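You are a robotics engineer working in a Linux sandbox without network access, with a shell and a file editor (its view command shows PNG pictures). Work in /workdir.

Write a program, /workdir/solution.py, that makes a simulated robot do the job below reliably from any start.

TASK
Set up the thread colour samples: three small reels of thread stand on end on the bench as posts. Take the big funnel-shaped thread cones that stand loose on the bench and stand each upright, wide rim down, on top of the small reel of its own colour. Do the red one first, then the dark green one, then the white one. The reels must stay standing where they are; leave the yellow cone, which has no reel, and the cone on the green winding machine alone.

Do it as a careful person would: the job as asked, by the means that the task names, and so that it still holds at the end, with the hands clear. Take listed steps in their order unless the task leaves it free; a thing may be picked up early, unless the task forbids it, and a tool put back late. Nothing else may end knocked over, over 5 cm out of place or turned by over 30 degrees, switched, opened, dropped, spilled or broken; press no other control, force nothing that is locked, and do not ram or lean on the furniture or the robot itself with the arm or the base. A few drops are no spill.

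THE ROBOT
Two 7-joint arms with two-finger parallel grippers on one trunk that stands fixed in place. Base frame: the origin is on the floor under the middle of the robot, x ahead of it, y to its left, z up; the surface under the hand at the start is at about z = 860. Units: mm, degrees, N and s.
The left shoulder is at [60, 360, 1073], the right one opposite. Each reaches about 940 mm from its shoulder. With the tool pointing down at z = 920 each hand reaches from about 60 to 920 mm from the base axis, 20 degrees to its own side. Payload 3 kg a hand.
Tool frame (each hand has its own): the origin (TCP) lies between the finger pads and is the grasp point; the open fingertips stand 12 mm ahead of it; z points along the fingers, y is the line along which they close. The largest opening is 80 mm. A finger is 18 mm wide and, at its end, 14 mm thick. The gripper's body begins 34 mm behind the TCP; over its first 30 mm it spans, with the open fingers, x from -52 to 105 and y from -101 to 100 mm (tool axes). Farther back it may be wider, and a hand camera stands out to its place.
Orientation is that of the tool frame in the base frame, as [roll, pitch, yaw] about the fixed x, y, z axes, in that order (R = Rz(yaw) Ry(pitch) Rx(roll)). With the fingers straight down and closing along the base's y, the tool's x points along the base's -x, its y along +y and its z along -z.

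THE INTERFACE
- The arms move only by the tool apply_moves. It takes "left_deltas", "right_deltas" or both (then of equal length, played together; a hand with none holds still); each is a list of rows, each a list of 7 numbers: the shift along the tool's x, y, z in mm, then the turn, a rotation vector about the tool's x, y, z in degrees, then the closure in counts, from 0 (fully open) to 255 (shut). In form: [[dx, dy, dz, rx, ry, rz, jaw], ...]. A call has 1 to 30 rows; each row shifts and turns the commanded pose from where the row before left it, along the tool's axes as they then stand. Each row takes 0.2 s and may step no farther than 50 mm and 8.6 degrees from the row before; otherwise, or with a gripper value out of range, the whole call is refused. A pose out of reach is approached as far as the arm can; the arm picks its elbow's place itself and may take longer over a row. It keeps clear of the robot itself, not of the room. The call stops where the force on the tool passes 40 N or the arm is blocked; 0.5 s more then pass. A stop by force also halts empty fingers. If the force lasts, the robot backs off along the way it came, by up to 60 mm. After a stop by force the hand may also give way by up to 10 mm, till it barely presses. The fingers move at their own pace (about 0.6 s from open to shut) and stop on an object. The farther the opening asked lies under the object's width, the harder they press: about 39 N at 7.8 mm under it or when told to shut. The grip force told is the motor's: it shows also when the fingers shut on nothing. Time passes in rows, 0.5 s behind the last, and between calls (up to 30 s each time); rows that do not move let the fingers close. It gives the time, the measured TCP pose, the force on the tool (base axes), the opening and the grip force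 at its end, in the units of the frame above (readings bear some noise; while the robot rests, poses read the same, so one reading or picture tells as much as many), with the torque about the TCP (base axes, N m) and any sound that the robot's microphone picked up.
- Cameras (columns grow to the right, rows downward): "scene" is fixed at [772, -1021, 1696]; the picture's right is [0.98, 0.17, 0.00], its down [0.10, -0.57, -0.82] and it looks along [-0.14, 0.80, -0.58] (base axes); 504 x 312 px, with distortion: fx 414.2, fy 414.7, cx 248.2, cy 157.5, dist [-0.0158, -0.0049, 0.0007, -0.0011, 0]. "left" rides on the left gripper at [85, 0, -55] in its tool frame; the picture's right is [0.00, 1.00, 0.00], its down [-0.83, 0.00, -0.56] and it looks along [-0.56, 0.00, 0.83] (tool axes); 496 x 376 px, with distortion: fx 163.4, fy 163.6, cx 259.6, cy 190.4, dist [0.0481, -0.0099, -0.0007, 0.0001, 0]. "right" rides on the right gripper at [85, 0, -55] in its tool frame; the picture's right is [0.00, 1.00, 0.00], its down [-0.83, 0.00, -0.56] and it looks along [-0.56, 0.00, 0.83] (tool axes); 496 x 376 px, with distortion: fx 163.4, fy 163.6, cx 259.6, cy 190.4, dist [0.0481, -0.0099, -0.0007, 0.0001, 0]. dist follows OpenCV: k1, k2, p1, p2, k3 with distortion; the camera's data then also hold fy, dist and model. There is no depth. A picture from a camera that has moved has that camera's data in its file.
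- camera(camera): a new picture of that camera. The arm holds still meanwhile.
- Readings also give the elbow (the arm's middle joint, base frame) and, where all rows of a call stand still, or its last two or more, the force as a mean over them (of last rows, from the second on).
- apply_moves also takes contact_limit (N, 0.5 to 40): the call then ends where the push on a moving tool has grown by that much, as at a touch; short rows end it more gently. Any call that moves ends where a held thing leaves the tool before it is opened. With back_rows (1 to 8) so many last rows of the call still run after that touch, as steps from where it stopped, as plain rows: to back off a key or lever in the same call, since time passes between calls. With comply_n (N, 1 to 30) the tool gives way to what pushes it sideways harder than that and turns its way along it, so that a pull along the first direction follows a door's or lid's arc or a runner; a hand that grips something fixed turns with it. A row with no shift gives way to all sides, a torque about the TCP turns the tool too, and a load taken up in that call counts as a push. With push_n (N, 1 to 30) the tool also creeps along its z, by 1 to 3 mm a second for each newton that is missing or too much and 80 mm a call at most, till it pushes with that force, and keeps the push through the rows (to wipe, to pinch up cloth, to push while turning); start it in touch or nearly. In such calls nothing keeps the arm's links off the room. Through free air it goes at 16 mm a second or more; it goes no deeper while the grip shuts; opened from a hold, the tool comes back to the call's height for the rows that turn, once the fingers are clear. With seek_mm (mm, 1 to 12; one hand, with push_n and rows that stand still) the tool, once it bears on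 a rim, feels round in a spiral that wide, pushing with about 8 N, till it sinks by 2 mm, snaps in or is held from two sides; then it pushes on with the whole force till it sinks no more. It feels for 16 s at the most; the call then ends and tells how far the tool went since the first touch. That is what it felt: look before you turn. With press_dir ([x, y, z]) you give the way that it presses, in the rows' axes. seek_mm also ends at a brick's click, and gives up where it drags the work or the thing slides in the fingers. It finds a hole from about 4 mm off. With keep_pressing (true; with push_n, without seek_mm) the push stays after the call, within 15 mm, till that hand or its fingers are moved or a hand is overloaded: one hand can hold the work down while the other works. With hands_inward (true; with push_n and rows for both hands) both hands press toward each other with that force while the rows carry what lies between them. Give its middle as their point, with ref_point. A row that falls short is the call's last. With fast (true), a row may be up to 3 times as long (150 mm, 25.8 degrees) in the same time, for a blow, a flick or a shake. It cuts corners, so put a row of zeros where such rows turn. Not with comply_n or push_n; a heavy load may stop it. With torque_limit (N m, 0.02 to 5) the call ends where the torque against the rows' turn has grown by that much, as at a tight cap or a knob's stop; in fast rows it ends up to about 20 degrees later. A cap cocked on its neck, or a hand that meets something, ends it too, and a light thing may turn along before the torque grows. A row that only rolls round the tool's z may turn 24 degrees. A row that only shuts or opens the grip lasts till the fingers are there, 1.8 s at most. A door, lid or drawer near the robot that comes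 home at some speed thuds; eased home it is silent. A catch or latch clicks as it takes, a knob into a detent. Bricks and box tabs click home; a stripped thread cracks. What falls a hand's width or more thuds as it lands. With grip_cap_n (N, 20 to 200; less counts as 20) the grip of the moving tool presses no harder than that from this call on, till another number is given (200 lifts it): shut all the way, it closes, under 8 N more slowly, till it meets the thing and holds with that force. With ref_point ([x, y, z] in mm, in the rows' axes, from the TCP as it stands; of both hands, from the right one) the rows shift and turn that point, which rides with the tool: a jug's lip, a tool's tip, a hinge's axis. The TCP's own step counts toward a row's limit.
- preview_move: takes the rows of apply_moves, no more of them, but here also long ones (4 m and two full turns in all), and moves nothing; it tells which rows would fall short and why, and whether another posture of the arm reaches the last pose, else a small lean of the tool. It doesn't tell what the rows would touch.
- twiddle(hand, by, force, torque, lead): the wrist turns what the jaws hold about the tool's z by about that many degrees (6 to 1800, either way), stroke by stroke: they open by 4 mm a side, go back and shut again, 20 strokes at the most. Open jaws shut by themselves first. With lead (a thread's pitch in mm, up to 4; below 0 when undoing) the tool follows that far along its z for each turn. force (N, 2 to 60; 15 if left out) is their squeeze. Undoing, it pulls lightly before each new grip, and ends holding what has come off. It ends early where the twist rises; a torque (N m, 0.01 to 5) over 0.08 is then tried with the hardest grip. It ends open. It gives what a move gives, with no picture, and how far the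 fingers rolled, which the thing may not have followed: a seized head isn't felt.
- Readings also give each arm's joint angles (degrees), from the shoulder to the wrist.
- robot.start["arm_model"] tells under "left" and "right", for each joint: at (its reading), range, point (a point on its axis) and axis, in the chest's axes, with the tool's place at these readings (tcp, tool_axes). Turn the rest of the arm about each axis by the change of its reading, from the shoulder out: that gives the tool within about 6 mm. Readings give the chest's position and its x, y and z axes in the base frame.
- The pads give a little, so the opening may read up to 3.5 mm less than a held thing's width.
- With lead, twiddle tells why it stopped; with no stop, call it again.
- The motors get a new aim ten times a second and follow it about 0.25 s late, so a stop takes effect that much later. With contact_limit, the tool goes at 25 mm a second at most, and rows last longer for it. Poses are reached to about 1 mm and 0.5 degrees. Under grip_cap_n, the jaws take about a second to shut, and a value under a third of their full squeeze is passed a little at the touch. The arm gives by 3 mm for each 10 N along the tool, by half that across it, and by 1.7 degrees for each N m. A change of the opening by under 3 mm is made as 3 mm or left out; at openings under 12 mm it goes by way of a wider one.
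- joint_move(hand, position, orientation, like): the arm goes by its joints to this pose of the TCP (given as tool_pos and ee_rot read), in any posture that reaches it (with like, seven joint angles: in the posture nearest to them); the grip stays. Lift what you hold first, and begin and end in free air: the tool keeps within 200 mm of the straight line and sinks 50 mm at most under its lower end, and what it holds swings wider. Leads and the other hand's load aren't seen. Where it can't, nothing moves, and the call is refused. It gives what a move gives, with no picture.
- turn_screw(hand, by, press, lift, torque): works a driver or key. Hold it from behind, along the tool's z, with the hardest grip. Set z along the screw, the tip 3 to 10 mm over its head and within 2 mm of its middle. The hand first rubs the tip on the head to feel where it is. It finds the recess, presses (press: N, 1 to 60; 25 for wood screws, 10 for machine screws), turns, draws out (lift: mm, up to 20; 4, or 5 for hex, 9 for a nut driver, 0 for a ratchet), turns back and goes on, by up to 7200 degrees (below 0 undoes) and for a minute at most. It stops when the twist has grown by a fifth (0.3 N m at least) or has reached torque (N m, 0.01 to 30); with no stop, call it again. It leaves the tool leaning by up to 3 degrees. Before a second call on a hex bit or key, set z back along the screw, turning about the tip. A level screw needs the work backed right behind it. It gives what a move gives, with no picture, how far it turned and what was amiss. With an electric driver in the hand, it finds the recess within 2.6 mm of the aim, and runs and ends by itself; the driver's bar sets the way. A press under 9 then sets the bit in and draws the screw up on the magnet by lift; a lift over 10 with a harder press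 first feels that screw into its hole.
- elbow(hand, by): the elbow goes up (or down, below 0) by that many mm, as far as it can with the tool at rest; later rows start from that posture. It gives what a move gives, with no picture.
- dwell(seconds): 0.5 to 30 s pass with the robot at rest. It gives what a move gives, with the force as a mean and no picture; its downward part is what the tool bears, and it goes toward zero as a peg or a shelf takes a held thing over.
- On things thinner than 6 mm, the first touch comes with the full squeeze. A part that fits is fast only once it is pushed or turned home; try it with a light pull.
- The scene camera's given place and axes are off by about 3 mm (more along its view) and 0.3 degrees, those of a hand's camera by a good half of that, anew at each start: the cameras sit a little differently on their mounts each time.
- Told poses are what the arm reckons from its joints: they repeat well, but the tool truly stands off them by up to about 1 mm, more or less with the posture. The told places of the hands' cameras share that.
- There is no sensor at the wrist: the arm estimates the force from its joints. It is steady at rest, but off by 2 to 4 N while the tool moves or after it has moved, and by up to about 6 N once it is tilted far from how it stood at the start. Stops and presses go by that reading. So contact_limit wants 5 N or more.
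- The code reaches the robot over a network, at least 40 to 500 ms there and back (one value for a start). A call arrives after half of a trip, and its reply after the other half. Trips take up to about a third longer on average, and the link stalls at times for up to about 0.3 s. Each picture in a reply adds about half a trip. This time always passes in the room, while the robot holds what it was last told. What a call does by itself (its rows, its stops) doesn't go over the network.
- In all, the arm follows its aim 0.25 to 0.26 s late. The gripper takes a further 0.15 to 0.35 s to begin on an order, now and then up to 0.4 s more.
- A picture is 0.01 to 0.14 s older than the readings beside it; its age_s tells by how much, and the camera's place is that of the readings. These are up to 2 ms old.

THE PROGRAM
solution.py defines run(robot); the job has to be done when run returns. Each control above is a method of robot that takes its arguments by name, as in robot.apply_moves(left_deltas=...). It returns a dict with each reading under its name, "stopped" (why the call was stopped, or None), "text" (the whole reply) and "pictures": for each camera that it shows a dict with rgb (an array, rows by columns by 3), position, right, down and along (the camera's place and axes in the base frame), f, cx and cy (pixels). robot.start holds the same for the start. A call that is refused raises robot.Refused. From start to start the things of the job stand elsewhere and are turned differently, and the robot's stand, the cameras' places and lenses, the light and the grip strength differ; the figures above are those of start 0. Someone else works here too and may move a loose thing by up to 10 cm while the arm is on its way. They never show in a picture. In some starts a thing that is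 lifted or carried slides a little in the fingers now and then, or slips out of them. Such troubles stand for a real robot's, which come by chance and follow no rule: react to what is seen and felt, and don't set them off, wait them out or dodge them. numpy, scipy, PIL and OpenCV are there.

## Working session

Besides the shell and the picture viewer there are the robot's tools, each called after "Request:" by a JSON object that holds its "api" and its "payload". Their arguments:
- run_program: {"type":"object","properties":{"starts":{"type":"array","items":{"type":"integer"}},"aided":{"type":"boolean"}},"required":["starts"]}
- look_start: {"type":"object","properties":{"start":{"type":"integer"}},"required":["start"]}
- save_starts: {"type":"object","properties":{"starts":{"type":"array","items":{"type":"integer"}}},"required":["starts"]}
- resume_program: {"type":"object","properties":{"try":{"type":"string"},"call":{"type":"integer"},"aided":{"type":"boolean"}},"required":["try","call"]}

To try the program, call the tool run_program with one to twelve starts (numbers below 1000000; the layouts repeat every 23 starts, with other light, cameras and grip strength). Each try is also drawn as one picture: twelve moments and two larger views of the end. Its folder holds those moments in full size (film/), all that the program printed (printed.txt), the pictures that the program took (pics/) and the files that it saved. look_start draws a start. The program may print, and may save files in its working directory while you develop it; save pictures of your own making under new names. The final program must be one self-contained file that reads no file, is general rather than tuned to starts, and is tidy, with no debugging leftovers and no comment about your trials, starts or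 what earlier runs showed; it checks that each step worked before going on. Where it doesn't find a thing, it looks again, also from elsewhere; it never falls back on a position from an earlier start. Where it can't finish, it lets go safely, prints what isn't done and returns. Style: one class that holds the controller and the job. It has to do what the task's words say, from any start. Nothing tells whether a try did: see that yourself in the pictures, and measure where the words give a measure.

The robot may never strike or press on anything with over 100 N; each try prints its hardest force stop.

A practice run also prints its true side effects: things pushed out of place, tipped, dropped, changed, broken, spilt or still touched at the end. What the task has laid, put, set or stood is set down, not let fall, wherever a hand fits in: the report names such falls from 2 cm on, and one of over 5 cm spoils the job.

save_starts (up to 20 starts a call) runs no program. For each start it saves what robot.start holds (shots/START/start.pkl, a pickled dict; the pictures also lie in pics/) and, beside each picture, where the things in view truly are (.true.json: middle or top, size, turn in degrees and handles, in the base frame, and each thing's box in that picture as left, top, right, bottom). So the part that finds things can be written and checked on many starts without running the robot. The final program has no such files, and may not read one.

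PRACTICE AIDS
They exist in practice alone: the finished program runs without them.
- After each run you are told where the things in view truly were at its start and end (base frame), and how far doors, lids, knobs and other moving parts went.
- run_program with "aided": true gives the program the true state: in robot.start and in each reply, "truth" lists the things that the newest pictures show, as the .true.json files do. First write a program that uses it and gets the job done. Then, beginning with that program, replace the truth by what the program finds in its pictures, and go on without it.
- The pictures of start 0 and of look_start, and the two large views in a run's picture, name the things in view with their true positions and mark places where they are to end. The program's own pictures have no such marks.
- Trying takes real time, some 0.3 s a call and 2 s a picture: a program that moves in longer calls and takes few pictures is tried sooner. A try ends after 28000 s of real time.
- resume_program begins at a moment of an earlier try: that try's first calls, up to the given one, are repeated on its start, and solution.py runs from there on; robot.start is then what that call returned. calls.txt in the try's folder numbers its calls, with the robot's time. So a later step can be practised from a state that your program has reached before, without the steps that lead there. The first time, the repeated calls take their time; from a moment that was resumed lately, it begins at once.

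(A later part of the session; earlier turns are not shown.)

```bash
cd /workdir && export OMP_NUM_THREADS=1 OPENBLAS_NUM_THREADS=1 && python3 mc.py 7 -v | grep -A22 slipped | cut -c1-150 | head -24;  python3 mc.py 59 -v | grep -B8 -A5 "no clear path" | cut -c1-150 | head -16; python3 mc.py 37 -v | grep -B8 -A5 "no clear path" | cut -c1-150 | head -16
```

```text
The white cone: the cone slipped out of the fingers.
    78.3 r rows 1 [ 751.3 -148.2 1032. ] [-180.   20. -156.] q[27, 24, -12, 99, 11, 39, -14] w80
    80.0 r rows 5 [ 751.3 -148.2 1090. ] [-180.   20. -156.] q[27, 21, -12, 94, 10, 46, -13] w80
PLAN wL:r85/64/0 108.55986256804117 None 0.19353604316711426
    84.7 r rows 15 [715.7 -34.1 999.9] [180.  -12.8 -71.4] q[31, 39, -2, 72, -12, 72, -75] w80
    86.8 r rows 5 [715.7 -34.1 931.2] [-180.   -12.8  -71.4] q[31, 43, -2, 76, -12, 64, -74] w80
    89.3 r rows 9 [715.7 -34.1 886.2] [-180.   -12.8  -71.4] q[31, 46, -2, 77, -12, 60, -73] w80
    91.5 r rows 1 [715.7 -34.1 886.2] [-180.   -12.8  -71.4] q[31, 46, -2, 77, -12, 60, -73] w51
    92.8 r rows 3 [715.7 -34.1 916.2] [-180.   -12.8  -71.4] q[31, 44, -2, 76, -12, 63, -74] w51
The white cone: the right hand did not arrive: contact.
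    98.7 r rows 16 [662.5 -83.3 901.3] [ 166.1  -23.1 -162.7] q[26, 45, -8, 74, 20, 84, -2] w51
   101.0 r rows 8 [697.6 -50.6 901.2] [ 166.6  -27.3 -175.4] q[24, 58, -7, 52, 25, 94, 14] w51
   102.6 r rows 1 [697.6 -50.6 896.2] [ 166.6  -27.3 -175.4] q[24, 58, -7, 52, 25, 93, 13] w51
   107.9 r rows 1 [697.6 -50.6 887.2] [ 166.6  -27.3 -175.4] q[24, 59, -7, 53, 25, 92, 13] w80
   110.8 r rows 11 [ 697.6  -50.6 1009.3] [ 166.6  -27.3 -175.4] q[22, 57, -6, 39, 25, 107, 19] w80
   113.2 r rows 7 [ 682.5  -60.4 1083. ] [ 166.8  -26.9 -176.1] q[17, 66, 12, 13, 13, 122, 28] w80
PLAN wL:r70/48/180 5.999999999707479 None 0.19587087631225586
The white cone: no clear path for the right hand.
PLAN wL:r85/88/0 -2.925209764014741e-10 None 0.18906593322753906
The white cone: no clear path for the right hand.
PLAN wL:r85/88/180 -2.925209764014741e-10 None 0.18772125244140625
The white cone: no clear path for the right hand.
PLAN wL:r85/64/180 -2.925209764014741e-10 None 3.125633478164673
   108.5 l rows 5 [ 610.   -50.  1005.6] [-180.    20.   149.3] q[17, 20, 21, 109, -16, 33, 17] w80
PLAN wL:r112/64/0>vL 32.599760889009985 [ 848.6 -266.5  892. ] 3.9300239086151123
   112.5 l rows 15 [ 560.  400. 1200.] [180.  15. 135.] q[-9, -17, 1, 120, 13, 68, -58] w80
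   116.2 r rows 15 [ 877.8 -134.6 1004.8] [-173.9   14.1 -139.1] q[14, 62, 5, 36, -4, 67, -24] w80
   118.3 r rows 5 [ 877.8 -134.6  931.2] [-173.9   14.1 -139.1] q[13, 62, 5, 45, -4, 57, -23] w80
   120.8 r rows 9 [ 877.8 -134.6  886.2] [-173.9   14.1 -139.1] q[13, 66, 5, 46, -5, 53, -23] w80
   123.0 r rows 1 [ 877.8 -134.6  886.2] [-173.9   14.1 -139.1] q[13, 66, 5, 46, -5, 53, -23] w52
   124.3 r rows 3 [ 877.8 -134.6  916.2] [-173.9   14.1 -139.1] q[13, 63, 5, 46, -5, 55, -23] w52
The white cone: no clear path for the right hand.
   126.3 r rows 3 [ 884.2 -137.3  937.8] [-173.9   14.1 -139.1] q[13, 66, 5, 38, -4, 61, -24] w52
   130.0 r rows 15 [ 846.6 -204.8  901.2] [-174.1   -0.8  -59.3] q[2, 58, 17, 57, -14, 61, -104] w52
   131.6 r rows 1 [ 846.6 -204.8  896.2] [-174.1   -0.8  -59.3] q[2, 58, 16, 57, -15, 60, -104] w52
   136.9 r rows 1 [ 846.6 -204.8  887.2] [-174.1   -0.8  -59.3] q[2, 59, 16, 57, -15, 60, -104] w80
   139.6 r rows 10 [ 846.6 -204.8 1004.9] [-174.1   -0.8  -59.3] q[2, 53, 17, 49, -13, 73, -105] w80
--
   217.7 r rows 4 [ 636.6 -192.2  998.6] [ 180.    12.  -167.9] q[-6, 9, 22, 123, -7, 37, 9] w44
    52.4 l rows 1 [674.2 -11.7 896.7] [-174.1   -2.1  -15.2] q[5, 47, 36, 83, -37, 61, -143] w80
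    55.1 l rows 10 [ 674.2  -11.7 1004.8] [-174.1   -2.1  -15.2] q[4, 40, 40, 79, -33, 72, -147] w80
PLAN rL:l100/88/180 -14.16243495649726 None 3.0415821075439453
    57.1 l rows 5 [ 739.7  -27.5 1000. ] [-180.    -2.2  -14.2] q[11, 55, 38, 53, -32, 78, -153] w80
    59.2 l rows 5 [739.7 -27.5 928.1] [180.   -2.2 -14.2] q[10, 58, 37, 59, -33, 70, -152] w80
    61.7 l rows 9 [739.7 -27.5 883.1] [180.   -2.2 -14.2] q[10, 61, 36, 60, -34, 66, -151] w80
    63.9 l rows 1 [739.7 -27.5 883.1] [180.   -2.2 -14.2] q[10, 61, 36, 60, -34, 66, -151] w45
    65.2 l rows 3 [739.7 -27.5 913.1] [180.   -2.2 -14.2] q[10, 59, 36, 59, -34, 69, -151] w45
The red cone: no clear path for the left hand.
    69.8 l rows 16 [707.3 -21.1 962.5] [180.  -85.   21.7] q[41, 40, 2, 96, -106, 69, -43] w45
    71.4 l rows 1 [707.3 -21.1 957.5] [180.  -85.   21.7] q[41, 41, 1, 96, -106, 69, -42] w45
    76.9 l rows 1 [707.3 -21.1 947. ] [180.  -85.   21.7] q[41, 42, 1, 95, -107, 69, -42] w80
    79.2 l rows 8 [ 707.3  -21.1 1041.7] [180.  -85.   21.7] q[40, 32, 2, 97, -104, 67, -49] w80
    81.2 l rows 5 [ 707.3  -21.1 1090. ] [180.  -85.   21.7] q[40, 28, 2, 97, -102, 66, -54] w80
--
   153.5 l rows 13 [ 770.4    4.5 1035.7] [180.   39.  153.3] q[24, 32, 3, 94, -4, 15, 2] w44
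```

```bash
cd /workdir && cat mk.sh && cat src/p0_head.py src/p1_geom.py src/p2_arm.py
```

```text
#!/bin/bash
cd /workdir
cat src/p0_head.py src/p1_geom.py src/p2_arm.py src/p3_see.py src/p4_job.py > core.py
if [ "$1" = final ]; then cp core.py solution.py; else cat core.py src/dev.py ${2:+src/$2} > solution.py; fi
python3 -m py_compile solution.py
"""Stand the red, dark green and white thread cones on the reels of their own colour.

Cones and reels are found by fitting their known shapes to the pictures. Grasps and paths are
chosen with a model of the arms, and every step is checked by sight, grip width or force.
Units: mm, degrees (radians in rotation vectors), N.
"""
from types import SimpleNamespace as Record

import cv2
import numpy as np
from scipy.spatial.distance import cdist
from scipy.spatial.transform import Rotation

ORDER = ("red", "green", "white")
SIDE = {"left": 1, "right": -1}
UP = np.array([0.0, 0.0, 1.0])

# The room: the bench's height, the stretch of it that is searched, the wall and its cupboard.
BENCH = 860.0
AREA_X, AREA_Y = (420, 1160), (-480, 420)
WORK_AREA = ((540, -230), (900, 170))  # corners of the stretch where a cone may be put down
CELL = 10  # grid of the bench's map
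CLUTTER_HEIGHT, CLUTTER_X = 24.0, 570.0  # of the screens and trays, and where they begin
WALL_X = 1120.0
CUPBOARD_X, CUPBOARD_Z = 870.0, 1380.0

# Rings (height, radius) of the three convex parts of each shape; the middle one is the thread.
SHAPES = {
    "cone": (((0, 33), (2, 33), (6, 31)), ((6, 31), (97, 20.5), (106, 12)), ((106, 11), (114, 11))),
    "reel": (((0, 20), (4.5, 20)), ((4.5, 17), (56, 17)), ((56, 20), (60, 20))),
}
CONE_HEIGHT, REEL_HEIGHT = 114.0, 60.0

# How a cone may rest, as the height of its foot's middle and the angle of its axis from upright.
STANDING, LYING = (0, 0), (32, 97.8)
PROPPED = ((54, 109), (32, 78), (27, 55), (13, 22))
BLEED = 0.7  # pixels by which a colour may reach over its border

# Grasps: the fingers' lean against the cone's axis, their height on it, how far they stay short
# of it, and the hand's roll. The first are for standing cones; fallen ones may need the others.
GRASPS = np.array([(tilt, 88, 0, 0) for tilt in (0, 12, 20, 27, 33, 39, 45, 50, 55, 60)]
                  + [(tilt, 88, 3, roll) for tilt in (52, 62, 72, 85, 100) for roll in (0, 180)]
                  + [(*grasp, roll) for roll in (0, 180) for grasp in
                     ((85, 64, 3), (98, 64, 3), (90, 42, 6), (100, 24, 4), (115, 22, 7), (130, 22, 8))]
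                  + [(115, 88, 3, 0), (112, 64, 3, 0), (112, 42, 4, 0), (70, 48, 3, 180), (140, 22, 5, 180)], float)
PLAIN_GRASPS = 10
HEADINGS = np.array([0] + [sign * angle for angle in (6, 12, 20, 30, 40, 52, 65, 80, 95, 110, 130, 150, 170)
                           for sign in (1, -1)])
CARRY, HOVER = 15.0, 24.0  # heights of a held cone over the bench and over its reel
MOST_SLIDE = 12.0  # a cone that has slid farther in the fingers is taken anew
ELBOW_ROOM = 100.0  # a cone that is nearer than this may be in the way of the hand
LEVER = 80.0  # the length that a turn of the hand by one radian adds to a path
OPEN, SHUT = 0, 255
CAMERAS = ("left", "right", "scene")

# Poses of the left hand (place, heading, tilt); those of the right hand are their mirror images.
PARK = ((560, 400, 1200), -45, 15)
LOOKOUTS = (((600, 165, 1170), -15, 10), ((730, 170, 1150), -25, 5), ((540, 190, 1130), -40, 15),
            ((700, 300, 1170), -70, 15), ((640, 330, 1220), 0, 0))


# ---------------------------------------------------------------------------------- geometry

def length(vectors):
    return np.linalg.norm(vectors, axis=-1)


def unit(vectors):
    return vectors / np.maximum(length(vectors), 1e-9)[..., None]


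def turn(rotvec):
    """Rotation matrices of rotation vectors, in any batch shape."""
    rotvec = np.asarray(rotvec, float)
    return Rotation.from_rotvec(rotvec.reshape(-1, 3)).as_matrix().reshape(*rotvec.shape, 3)


def turn_between(first, second):
    """Rotation vectors, in base axes, that take the frames `first` to the frames `second`."""
    change = second @ np.swapaxes(first, -1, -2)
    return Rotation.from_matrix(change.reshape(-1, 3, 3)).as_rotvec().reshape(change.shape[:-1])


def tipping(axis, target):
    """The smallest rotation that takes the direction `axis` to the direction `target`."""
    normal = np.cross(axis, target)
    return turn(unit(normal) * np.arctan2(length(normal), axis @ target))


def heading_of(direction):
    return np.degrees(np.arctan2(direction[..., 1], direction[..., 0]))


def tool_frame(heading, tilt):
    """Tool axes with the fingers leaning by `tilt` from straight down toward `heading`."""
    yaw = turn(np.multiply.outer(np.radians(heading), UP))
    pitch = turn(np.multiply.outer(np.radians(tilt), [0, -1, 0]))
    return yaw @ pitch @ np.diag([-1.0, 1.0, -1.0])


def thing(kind, colour, base, axis=UP):
    """A cone or a reel: the middle of its foot, the way to its top, and its place's covariance."""
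    return Record(kind=kind, colour=colour, base=np.array(base, float), axis=np.array(axis, float),
                  spread=9 * np.eye(3))


def moved(body, base, axis=UP):
    return thing(body.kind, body.colour, base, axis)


def middle(body):
    return body.base + body.axis * SHAPES[body.kind][2][-1][0] / 2


def upright(body):
    return body.axis[2] > np.cos(np.radians(25))


def resting(spots, headings, rest):
    """Feet and axes of cones that rest over these spots with their tops toward these headings."""
    height, angle = rest[0], np.radians(rest[1])
    axes = turn(np.multiply.outer(np.radians(headings), UP)) @ [np.sin(angle), 0, np.cos(angle)]
    return (spots - CONE_HEIGHT / 2 * axes) * [1, 1, 0] + (BENCH + height) * UP, axes


def grip_height(opening):
    """The height on a cone at which the shut fingers are so far apart."""
    return min(120, (69.5 - opening) / 0.285)


def thread_radius(kind, height):
    return np.interp(height, *np.transpose(SHAPES[kind][1]))


# --------------------------------------------------------------------------------- arm model

def load_arm(start, hand):
    """An arm's joints in the base frame."""
    model = {name: np.array(values, float) for name, values in start["arm_model"][hand].items()}
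    chest, axes = np.array(start["chest position"]), np.array(start["chest axes"])
    return Record(side=SIDE[hand], at=model["at"], low=model["range"][:, 0], high=model["range"][:, 1],
                  points=chest + model["point"] @ axes, axes=unit(model["axis"] @ axes),
                  tcp=chest + model["tcp"] @ axes,
                  frame=Rotation.from_matrix((model["tool_axes"] @ axes).T).as_matrix())


def forward(arm, angles):
    """Tool places and frames, joint points and joint axes for a batch of joint angles."""
    rotation, shift = np.tile(np.eye(3), (len(angles), 1, 1)), np.zeros((len(angles), 3))
    steps = turn(np.radians(angles - arm.at)[..., None] * arm.axes)
    points, axes = [], []
    for joint, (point, axis) in enumerate(zip(arm.points, arm.axes)):
        points.append(rotation @ point + shift)
        axes.append(rotation @ axis)
        rotation = rotation @ steps[:, joint]
        shift = points[-1] - rotation @ point
    return rotation @ arm.tcp + shift, rotation @ arm.frame, np.stack(points, 1), np.stack(axes, 1)


def follow(arm, angles, places, frames, rounds):
    """Joint angles that reach the poses with the least joint motion, as the arm itself does."""
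    for _ in range(rounds):
        tcp, frame, points, axes = forward(arm, angles)
        error = np.hstack([(places - tcp) / 300, turn_between(frame, frames)])
        slopes = np.concatenate([np.cross(axes, tcp[:, None] - points) / 300, axes], 2)
        gram = np.swapaxes(slopes, 1, 2) @ slopes + 1e-3 * np.eye(6)
        step = np.degrees(slopes @ np.linalg.solve(gram, error[..., None]))[..., 0]
        angles = angles + step / np.maximum(1, np.abs(step).max(axis=1, keepdims=True) / 20)
    return angles


def postures(arm, places, frames):
    """Elbow-up joint angles for poses, with the hand rolled the way that its last joint allows."""
    def wrapped(roll):
        centre = (arm.low[6] + arm.high[6]) / 2
        return (roll - centre + 180) % 360 - 180 + centre

    reach = places - arm.points[0]
    angles = np.tile([0.0, 25, 0, 85, 0, 50, 0], (len(places), 1))
    angles[:, 0] = np.degrees(np.arctan2(reach[:, 1], reach[:, 0])) * arm.axes[0, 2]
    _, frame, _, axes = forward(arm, angles)
    angles[:, 6] = np.degrees((turn_between(frame, frames) * axes[:, 6]).sum(axis=1))
    angles = follow(arm, angles, places, frames, 16)
    angles[:, 6] = wrapped(angles[:, 6])
    return angles


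def hand_balls(opening):
    """Balls (x, y, z, radius) that make up the fingers, the gripper, its camera and the wrist."""
    balls = [(0, side * (opening / 2 + y), z, radius) for side in (-1, 1)
             for y, z, radius in ((7, 3, 11), (9, -11, 12), (13, -25, 15))]
    balls += [(0, y, -53, 22) for y in range(-80, 81, 20)] + [(0, y, -78, 33) for y in range(-70, 71, 35)]
    balls += [(-41, 0, -48, 19), (-41, 0, -68, 19), (97, 0, -67, 20), (75, 0, -76, 12), (55, 0, -85, 12)]
    balls += [(0, -62, -120, 36), (0, 62, -120, 36), (0, 0, -130, 48), (0, 0, -180, 52), (0, 0, -240, 55)]
    return np.array(balls, float)


def grasp_pose(cone, grasp, heading):
    """Tool places and frames for grasps on a cone, at headings round its axis."""
    tilt, height, short, roll = np.moveaxis(grasp, -1, 0)
    rolling = turn(np.multiply.outer(np.radians(roll), UP))
    frame = tipping(UP, cone.axis) @ tool_frame(heading, tilt) @ rolling
    return cone.base + height[..., None] * cone.axis - short[..., None] * frame[..., 2], frame


def headroom(places, frames):
    """How far the open hand has to rise to clear the cone between its fingers, and any beside it."""
    balls = hand_balls(80)
    lowest = places[..., 2] + (frames[..., 2, :] @ balls[:, :3].T - balls[:, 3]).min(axis=-1)
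    return np.maximum(58, BENCH + CONE_HEIGHT + 12 - lowest)


def cone_balls(cone):
    angles = np.arange(8) * np.pi / 4
    rim = np.column_stack([23 * np.cos(angles), 23 * np.sin(angles), np.full((8, 2), 10.0)])
    balls = np.vstack([rim, [(0, 0, 30, 30), (0, 0, 60, 26), (0, 0, 92, 22)]])
    return np.column_stack([cone.base + balls[:, :3] @ tipping(UP, cone.axis).T, balls[:, 3]])


def robot_balls(arm, angles, tool_balls):
    """Balls for the whole arm and what rides with its tool, for a batch of joint angles."""
    tcp, frame, points, axes = forward(arm, angles)
    shoulder, elbow, wrist = points[:, 0], points[:, 3], points[:, 5]
    back, inward = arm.side * axes[:, 4], -arm.side * axes[:, 5]
    links = [(wrist + behind * back + aside * inward, radius) for behind, aside, radius in
             ((0, 0, 56), (0, 75, 52), (70, 85, 42), (140, 65, 42), (200, 25, 52), (260, 0, 60), (330, 0, 62))]
    links += [((wrist + points[:, 6]) / 2, 55), (elbow + 50 * axes[:, 3], 65), (elbow - 50 * axes[:, 3], 65)]
    links += [(shoulder + share * (points[:, 2] - shoulder), 80) for share in (0, 0.3, 0.6, 0.85)]
    centres = np.concatenate([tcp[:, None] + tool_balls[:, :3] @ np.swapaxes(frame, 1, 2),
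                              np.stack([centre for centre, _ in links], 1)], 1)
    radii = np.r_[tool_balls[:, 3], [radius for _, radius in links]]
    return np.dstack([centres, np.broadcast_to(radii, centres.shape[:2])])


def corner_gap(first, second):
    """Distance from a convex corner, given the distances beyond each of its two faces."""
    return np.where(np.minimum(first, second) > 0, np.hypot(first, second), np.maximum(first, second))


def gaps(balls, body):
    """Free distance from each ball to a thing; an upright thing counts as reaching to the bench."""
    offsets = balls[..., :3] - body.base
    height = offsets @ body.axis
    top, radii = (CONE_HEIGHT, (33, 18)) if body.kind == "cone" else (REEL_HEIGHT, (20, 20))
    aside = length(offsets - height[..., None] * body.axis) - np.interp(height, (0, top), radii)
    beyond = height - top if upright(body) else np.maximum(height - top, -height)
    return corner_gap(aside, beyond) - balls[..., 3]


def room_at(room, points):
    """The values of the bench's map under a table of points."""
    return sample(room, (points[..., :2] - (AREA_X[0], AREA_Y[0])) / CELL)


def clearance(balls, things, room, other_arm=()):
    """The least free distance of each set of balls. That to flat things, well known, counts more."""
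    x, z, radius = balls[..., 0], balls[..., 2], balls[..., 3]
    flat = corner_gap(room_at(room, balls), z - BENCH - CLUTTER_HEIGHT)
    free = np.minimum(3 * (z - radius - BENCH), np.where(x > CLUTTER_X, 2 * (flat - radius), np.inf))
    free = np.minimum(free, corner_gap(CUPBOARD_X - x, CUPBOARD_Z - z) - radius)
    for body in things:
        free = np.minimum(free, gaps(balls, body))
    if len(other_arm):
        apart = (cdist(balls[..., :3].reshape(-1, 3), other_arm[:, :3]) - other_arm[:, 3]).min(axis=1)
        free = np.minimum(free, apart.reshape(free.shape) - radius - 25)
    return free.min(axis=-1)


def strain(arm, angles, places, frames):
    """How awkward each posture is; infinite where it misses its pose or leaves a joint's range."""
    tcp, frame, _, _ = forward(arm, angles)
    spare = np.minimum(angles - arm.low, arm.high - angles).min(axis=1)
    cost = (np.maximum(0, 52 - angles[:, 3]) / 10) ** 2 + (np.maximum(0, 20 - spare) / 8) ** 2
    cost += (angles[:, 4] / 70) ** 2 + (angles[:, 2] / 70) ** 2
    good = (length(tcp - places) < 2) & (length(turn_between(frame, frames)) < 0.02)
    return np.where(good & (spare > 4) & (angles[:, 3] > 31), cost, np.inf)


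def crowding(free, least=2):
    """The cost of coming so near to things; infinite under the least clearance."""
    return np.where(free > least, (np.maximum(0, 36 - free) / 9) ** 2 + np.maximum(0, 7 - free) ** 2, np.inf)
```

```bash
cd /workdir && cat src/p3_see.py
```

```text
# ------------------------------------------------------------------------------------ vision

def ramp(values, zero, one):
    return np.clip((values - zero) / (one - zero), 0, 1)


def pixel_rays(picture):
    """Unit rays through all pixels, in the camera's axes."""
    rows, columns = picture["rgb"].shape[:2]
    pixels = np.mgrid[:columns, :rows].T.reshape(-1, 1, 2).astype(np.float32)
    lens = np.array([[picture["f"], 0, picture["cx"]], [0, picture["fy"], picture["cy"]], [0, 0, 1]])
    flat = cv2.undistortPoints(pixels + 0.5, lens, np.array(picture["dist"], float))
    return unit(np.dstack([flat.reshape(rows, columns, 2), np.ones((rows, columns))]))


def colour_maps(rgb, on_bench):
    """How much each pixel looks like each thread and like wood, judged against the bench."""
    red, green, blue = np.moveaxis(np.log(cv2.GaussianBlur(rgb, (0, 0), 0.7) + 6), 2, 0)
    features = np.dstack([red - green, blue - green, green])
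    bench = features[on_bench][::5]
    warmth = bench[:, 0] - bench[:, 1]
    wooden = (warmth > 0.3) & (warmth < 0.85) & (bench[:, 2] > 3.8)
    reference = np.median(bench[wooden] if wooden.sum() > 100 else bench, axis=0)
    redness, blueness, light = np.moveaxis(features - reference, 2, 0)
    paleness = blueness - 0.2 * np.maximum(light, -1)
    neutral = ramp(np.abs(redness + 0.07), 0.3, 0.2) * ramp(light, -1.4, -1.0)
    return {
        "red": ramp(redness, 0.3, 0.6) * ramp(blueness, -0.25, -0.05),
        "green": ramp(-2 * redness - 0.5 * light, 0.5, 0.9) * ramp(blueness + 0.08 * light, 0.14, 0.04),
        "white": ramp(paleness, 0.06, 0.16) * ramp(paleness, 0.45, 0.35) * neutral,
        "yellow": ramp(paleness, -0.14, -0.28) * ramp(np.abs(redness - 0.14), 0.2, 0.12),
        "wood": ramp(np.abs(paleness), 0.14, 0.08) * neutral,
    }


def make_view(picture, rays, robot_balls, fixed):
    """A picture with its camera, its colour maps and the pixels that the robot itself covers."""
    origin = np.array(picture["position"], float)
    axes = np.array([picture["right"], picture["down"], picture["along"]], float)
    rays = rays @ axes
    offsets, radii = robot_balls[:, :3] - origin, robot_balls[:, 3]
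    outside = length(offsets) > radii + 5
    limits = np.sqrt(1 - (radii[outside] / length(offsets[outside])) ** 2)
    covered = (rays[::2, ::2] @ unit(offsets[outside]).T > limits).any(axis=2)
    covered = cv2.resize(covered.astype(np.uint8), rays.shape[1::-1]) > 0
    floor = origin + rays * ((BENCH - origin[2]) / np.minimum(rays[..., 2], -1e-3))[..., None]
    x, y = floor[..., 0], floor[..., 1]
    on_bench = (x > WORK_AREA[0][0]) & (x < WALL_X) & (np.abs(y) < 600) & ~covered
    if on_bench.sum() < 2000:
        return None
    rgb = picture["rgb"].astype(np.float32)
    return Record(origin=origin, axes=axes, rgb=rgb, maps=colour_maps(rgb, on_bench),
                  covered=covered, wall=x > WALL_X, light=cv2.blur(rgb, (3, 3)).max(axis=2) + 6,
                  dist=picture["dist"],
                  focal=np.array([picture["f"], picture["fy"]]),
                  centre=np.array([picture["cx"], picture["cy"]]) - 0.5,
                  mount_error=(3.5, 0.006) if fixed else (1.8, 0.0035))


def project(view, points):
    x, y, depth = np.moveaxis((points - view.origin) @ view.axes.T, -1, 0)
    x, y = x / np.maximum(depth, 5), y / np.maximum(depth, 5)
    k1, k2, p1, p2, k3 = view.dist
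    square = np.minimum(x * x + y * y, 4.5)
    gain = 1 + square * (k1 + square * (k2 + square * k3)) + 2 * np.clip(p1 * y + p2 * x, -0.1, 0.1)
    bent = np.stack([x * gain + p2 * square, y * gain + p1 * square], -1)
    return np.clip(bent * view.focal + view.centre, -4000, 4000)


def sample(image, pixels, outside=0):
    """An image's values at a table (rows, columns, 2) of pixel places."""
    return cv2.remap(image, pixels.astype(np.float32), None, cv2.INTER_LINEAR, borderValue=outside)


def bench_cells():
    return np.mgrid[AREA_X[0]:AREA_X[1]:CELL, AREA_Y[0]:AREA_Y[1]:CELL, BENCH:BENCH + 1].T[0]


def map_bench(views, things):
    """For each cell of the bench, how far it is from the edge and from the large things on it."""
    cells = bench_cells()
    wood = [sample(view.maps["wood"] * ~view.covered, project(view, cells)) > 0.6 for view in views]
    known = [length((cells - middle(body))[..., :2]) < 40 for body in things]
    taken = cv2.morphologyEx(1 - np.any(wood + known, axis=0).astype(np.uint8), cv2.MORPH_CLOSE, np.ones((5, 5)))
    taken = cv2.morphologyEx(taken, cv2.MORPH_OPEN, np.ones((9, 9)))
    return np.maximum(0, CELL * (cv2.distanceTransform(1 - taken, cv2.DIST_L2, 5) - 1))


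def outlines(view, body, shift=0, whole=True):
    """The convex outlines of a thing's parts, the farthest first.

    Of a thing that reaches behind the camera there are rough ones, or none if `whole` is asked.
    """
    angles = np.linspace(0, 2 * np.pi, 24, endpoint=False)
    circle = np.column_stack([np.cos(angles), np.sin(angles)]) @ tipping(UP, body.axis).T[:2]
    eye_height = (view.origin - body.base) @ body.axis
    parts = []
    for index, rings in enumerate(SHAPES[body.kind]):
        points = np.vstack([body.base + height * body.axis + radius * circle for height, radius in rings])
        ahead = (points - view.origin) @ view.axes[2] > 15
        if whole and not ahead.all():
            return []
        if not ahead.any():
            continue
        pixels = (project(view, points) + shift).astype(np.float32)
        hull = cv2.convexHull(pixels, returnPoints=False)[:, 0]
        parts.append(Record(points=points[hull], pixels=pixels[hull],
                            coloured=index == 1 or (body.kind, body.colour) == ("cone", "white"),
                            gap=max(rings[0][0] - eye_height, eye_height - rings[-1][0])))
    return sorted(parts, key=lambda part: -part.gap)


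def paint(view, parts):
    """Label picture: 0 beside the thing, 1 on its plain parts, 2 on those of its colour."""
    labels = np.zeros(view.covered.shape, np.uint8)
    for part in parts:
        corners = np.round(part.pixels * 16).astype(np.int32)
        cv2.fillConvexPoly(labels, corners, 1 + part.coloured, shift=4)
    return labels


def masks(view, colour, others):
    """Pixels that say nothing about a thing of this colour, and those that other things cover."""
    blind = view.covered | view.wall if colour == "white" else view.covered.copy()
    screens = []
    for other in others:
        shape = cv2.dilate(paint(view, outlines(view, other, whole=False)), np.ones((5, 5))) > 0
        if other.colour == colour or (colour, other.kind) == ("white", "cone"):
            blind |= shape
        else:
            screens.append((length(middle(other) - view.origin), shape))
    return blind, screens


def blind_pixels(view, mask, body):
    blind, screens = mask
    distance = length(middle(body) - view.origin)
    return np.logical_or.reduce([blind] + [shape for near, shape in screens if near < distance])


def contains(part, pixels):
    sides = np.roll(part.pixels, -1, 0) - part.pixels
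    offsets = pixels[:, None] - part.pixels
    return (sides[:, 0] * offsets[..., 1] - sides[:, 1] * offsets[..., 0] > 0).all(axis=1)


def colour_border(parts):
    """Points on the visible border of a thing's colour, with normals that lead out of the colour."""
    points, normals = [], []
    for index, part in enumerate(parts):
        sides = np.roll(part.pixels, -1, 0) - part.pixels
        run = np.r_[0, np.cumsum(length(sides))]
        marks = np.linspace(0, run[-1], int(np.clip(run[-1] / 2, 12, 80)), endpoint=False)
        side = np.clip(np.searchsorted(run, marks, "right") - 1, 0, len(sides) - 1)
        share = ((marks - run[side]) / np.maximum(length(sides[side]), 1e-6))[:, None]
        pixels = part.pixels[side] + share * sides[side]
        behind = np.zeros(len(marks), bool)
        for farther in parts[:index]:
            behind[contains(farther, pixels)] = farther.coloured
        keep = behind != part.coloured
        for nearer in parts[index + 1:]:
            keep &= ~contains(nearer, pixels)
        spots = part.points[side] * (1 - share) + np.roll(part.points, -1, 0)[side] * share
        points.append(spots[keep])
        normals.append(unit(sides[side][keep, ::-1] * [1, -1]) * (1 if part.coloured else -1))
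    return np.vstack(points), np.vstack(normals)


def find_edges(view, colour, blind, pixels, normals, span):
    """How far along each normal the colour ends, within `span` pixels, and how clearly."""
    steps = np.arange(-span - 3, span + 4)
    line = pixels[:, None] + steps[:, None] * normals[:, None]
    values, unknown = sample(view.maps[colour], line), sample(blind.astype(np.float32), line, 1)
    fall = cv2.filter2D(values, -1, np.array([[1, 1, 1, 0, -1, -1, -1]]) / 3)
    fall[cv2.blur(unknown, (5, 1)) > 0.01] = 0
    best = 3 + np.argmax((fall * (1 - 0.4 * np.abs(steps) / span))[:, 3:-3], axis=1)
    fine = np.linspace(-2.5, 2.5, 11)
    shades = sample(view.rgb, pixels[:, None] + (steps[best, None] + fine)[..., None] * normals[:, None])
    contrast = shades[:, :1] - shades[:, -1:]
    share = ((shades - shades[:, -1:]) * contrast).sum(2) / ((contrast ** 2).sum(2) + 1)
    offsets = steps[best] - 2.75 + 0.5 * np.clip(share, 0, 1).sum(axis=1)
    return offsets, ramp(fall[np.arange(len(best)), best], 0.25, 0.6)


def fit(body, views, view_masks, freedoms, pivot):
    """Move a thing till its outline meets the pictures' edges; return it, rated, with its spread.

    Each freedom is a twist (shift, turn about `pivot`) of the size by which the guess may be off.
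    Each picture may also slide as a whole by as much as its camera's mounting may be off, and its
    colours may bleed over their borders.
    """
    freedoms = np.array(freedoms, float)
    count = len(freedoms)
    blinds = [blind_pixels(view, mask, body) for view, mask in zip(views, view_masks)]
    distances = [length(middle(body) - view.origin) for view in views]
    plays = [[view.focal[0] * np.hypot(view.mount_error[0] / distance, view.mount_error[1])] * 2 + [BLEED]
             for view, distance in zip(views, distances)]
    state = np.zeros(count + 3 * len(views))
    seed, flaws = body, np.zeros((len(views), 3))
    for tolerance in (12, 8, 5, 3, 3):
        matrix, pull = np.eye(len(state)), -state
        for index, view in enumerate(views):
            parts = outlines(view, body)
            points, normals = colour_border(parts) if parts else ((), ())
            if len(points) < 6:
                continue
            span = int(np.clip(tolerance * view.focal[0] / distances[index] + 2, 3, 22))
            pixels = project(view, points)
            expected = pixels + flaws[index, :2] + flaws[index, 2] * normals
            offsets, trust = find_edges(view, body.colour, blinds[index], expected, normals, span)
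            motions = freedoms[:, None, :3] + np.cross(freedoms[:, None, 3:], points - pivot)
            slopes = np.zeros((len(points), len(state)))
            slopes[:, :count] = 100 * ((project(view, points + motions / 100) - pixels) * normals).sum(2).T
            slopes[:, count + 3 * index:][:, :3] = plays[index] * np.insert(normals, 2, 1, axis=1)
            weights = 0.5 * trust / (1 + (2.5 * offsets / span) ** 2) ** 2
            matrix += slopes.T @ (weights[:, None] * slopes)
            pull = pull + slopes.T @ (weights * offsets)
        state = state + np.linalg.solve(matrix, pull)
        twist = state[:count] @ freedoms
        rotation = turn(twist[3:])
        body = moved(seed, pivot + rotation @ (seed.base - pivot) + twist[:3], rotation @ seed.axis)
        flaws = state[count:].reshape(-1, 3) * plays
    body.spread = freedoms[:, :3].T @ np.linalg.inv(matrix)[:count, :count] @ freedoms[:, :3]
    body.rating, body.support = rate(body, views, blinds, flaws[:, :2])
    body.rating -= 0.1 * max(0, length(state[count:].reshape(-1, 3)).max() - 3)
    return body


def fuse(known, seen):
    """Weigh a new sighting against what was known, unless it shows that the thing has moved."""
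    prior = known.spread + 0.5 * np.eye(3)
    change = middle(seen) - middle(known)
    weight = np.linalg.inv(prior + seen.spread)
    if change @ weight @ change > 25:
        return seen
    gain = prior @ weight
    body = moved(known, known.base, unit(known.axis + (seen.axis - known.axis) * gain.diagonal()[:2].mean()))
    body.base += middle(known) - middle(body) + gain @ change
    body.spread = prior - gain @ prior
    return body


def rate(body, views, blinds, slides):
    """How well the colour fills the thing's outline and stops there, and in how many full views.

    Deep shadow shows no colour and counts half; what is much darker than the thing is no part of it.
    """
    scores, weights = [0.0], [1e-6]
    for view, blind, slide in zip(views, blinds, slides):
        parts = outlines(view, body, slide)
        labels = paint(view, parts)
        inside = (labels == 2).astype(np.uint8)
        core = (cv2.erode(inside, np.ones((3, 3))) > 0) & ~blind
        ring = (cv2.dilate(inside, np.ones((9, 9))) > cv2.dilate(inside, np.ones((3, 3)))) & ~blind
        if core.sum() < 12 or ring.sum() < 25:
            continue
        whole = max(cv2.contourArea(part.pixels) for part in parts)
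        values = view.maps[body.colour]
        alike = ramp(view.light[ring] / np.median(view.light[core]), 0.55, 0.75)
        scores.append(np.maximum(values[core], (view.light[core] < 28) / 2).mean() - (values[ring] * alike).mean())
        flange = (cv2.erode((labels == 1).astype(np.uint8), np.ones((5, 5))) > 0) & ~blind
        if body.kind == "reel" and flange.sum() > 8:
            scores[-1] -= 0.4 * (1 - view.maps["wood"][flange].mean())
        weights.append(min(1, 1.5 * ((inside > 0) & ~blind).sum() / whole) * min(1, core.sum() / 120))
    return np.average(scores, weights=weights), sum(weights)


def rough_scores(kind, colour, bases, axes, views, view_masks):
    """A quick score for many poses: the colour on the near side, less that just beside it."""
    heights = np.array([15, 40, 65, 90] if kind == "cone" else [10, 22, 34])
    radii = thread_radius(kind, heights)[:, None]
    spine = bases[:, None] + heights[:, None] * axes[:, None]
    total = np.zeros(len(bases))
    for view, (blind, _) in zip(views, view_masks):
        values = view.maps[colour] * ~blind
        across = unit(np.cross(axes, view.origin - bases))[:, None]
        toward = np.cross(across, axes[:, None])
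        outward = toward * np.sign(((view.origin - bases) * axes).sum(axis=1))[:, None, None]
        inner = [spine + radii * (a * across + t * toward) for a, t in ((-0.7, 0.7), (0, 1), (0.7, 0.7))]
        outer = [spine + (radii + 8) * across, spine - (radii + 8) * across,
                 (bases - 8 * axes)[:, None] + (radii[0] + 8) * outward]
        inner, outer = project(view, np.hstack(inner)), project(view, np.hstack(outer))
        light = sample(view.light, inner).mean(axis=1, keepdims=True) + 1
        beside = sample(values, outer) * ramp(sample(view.light, outer) / light, 0.55, 0.75)
        total += sample(values, inner).mean(axis=1) - 0.7 * (beside.mean(axis=1) + beside.max(axis=1) / 2)
    return total


def refit(body, views, view_masks):
    """Fit a thing at rest: one that stands may slide, one that lies also turn, any other also tip."""
    angle = np.degrees(np.arccos(min(1, body.axis[2])))
    freedoms = [(20, 0, 0, 0, 0, 0), (0, 20, 0, 0, 0, 0)]
    if abs(angle - LYING[1]) < 0.1:
        freedoms += [(0, 0, 0, 0, 0, 0.3)]
    elif angle > 0.1:
        freedoms += [(0, 0, 8, 0, 0, 0)] + [(0, 0, 0, *axis) for axis in 0.25 * tipping(UP, body.axis).T[:2]]
    return fit(body, views, view_masks, freedoms, middle(body))


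def search(kind, colour, views, view_masks, rest, count=10):
    """The best fit of a thing that rests so anywhere on the bench; None if there is none."""
    step = 10 if kind == "cone" else 5
    headings = np.arange(0, 360, 360 if rest == STANDING else 15)
    spots = np.mgrid[AREA_X[0]:AREA_X[1]:step, AREA_Y[0]:AREA_Y[1]:step].reshape(2, -1).T
    spots = np.column_stack([spots, np.full(len(spots), BENCH + (45 if rest in PROPPED else 26))])
    hits = sum(sample(view.maps[colour] * ~blind, project(view, spots[:, None]))[:, 0]
               for view, (blind, _) in zip(views, view_masks))
    spots = spots[np.argsort(-hits)[:min(6000 if rest == STANDING else 1200, (hits > 0.3).sum())]]
    if not len(spots):
        return None
    bases, axes = resting(np.repeat(spots, len(headings), axis=0), np.tile(headings, len(spots)), rest)
    scores = rough_scores(kind, colour, bases, axes, views, view_masks)
    fits = []
    while len(fits) < count and scores.max() > 0.2:
        best = scores.argmax()
        fits.append(refit(thing(kind, colour, bases[best], axes[best]), views, view_masks))
        scores[length(bases - bases[best]) < 4 * step] = 0
    best = max(fits, key=merit, default=None)
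    return best and better(best, refit(best, views, view_masks))


def merit(body):
    """A fit's rating, lowered where little of the thing was seen."""
    return body.rating * body.support / (body.support + 0.3) if body else -1


def better(first, second, margin=0):
    return second if merit(second) > merit(first) + margin else first
```

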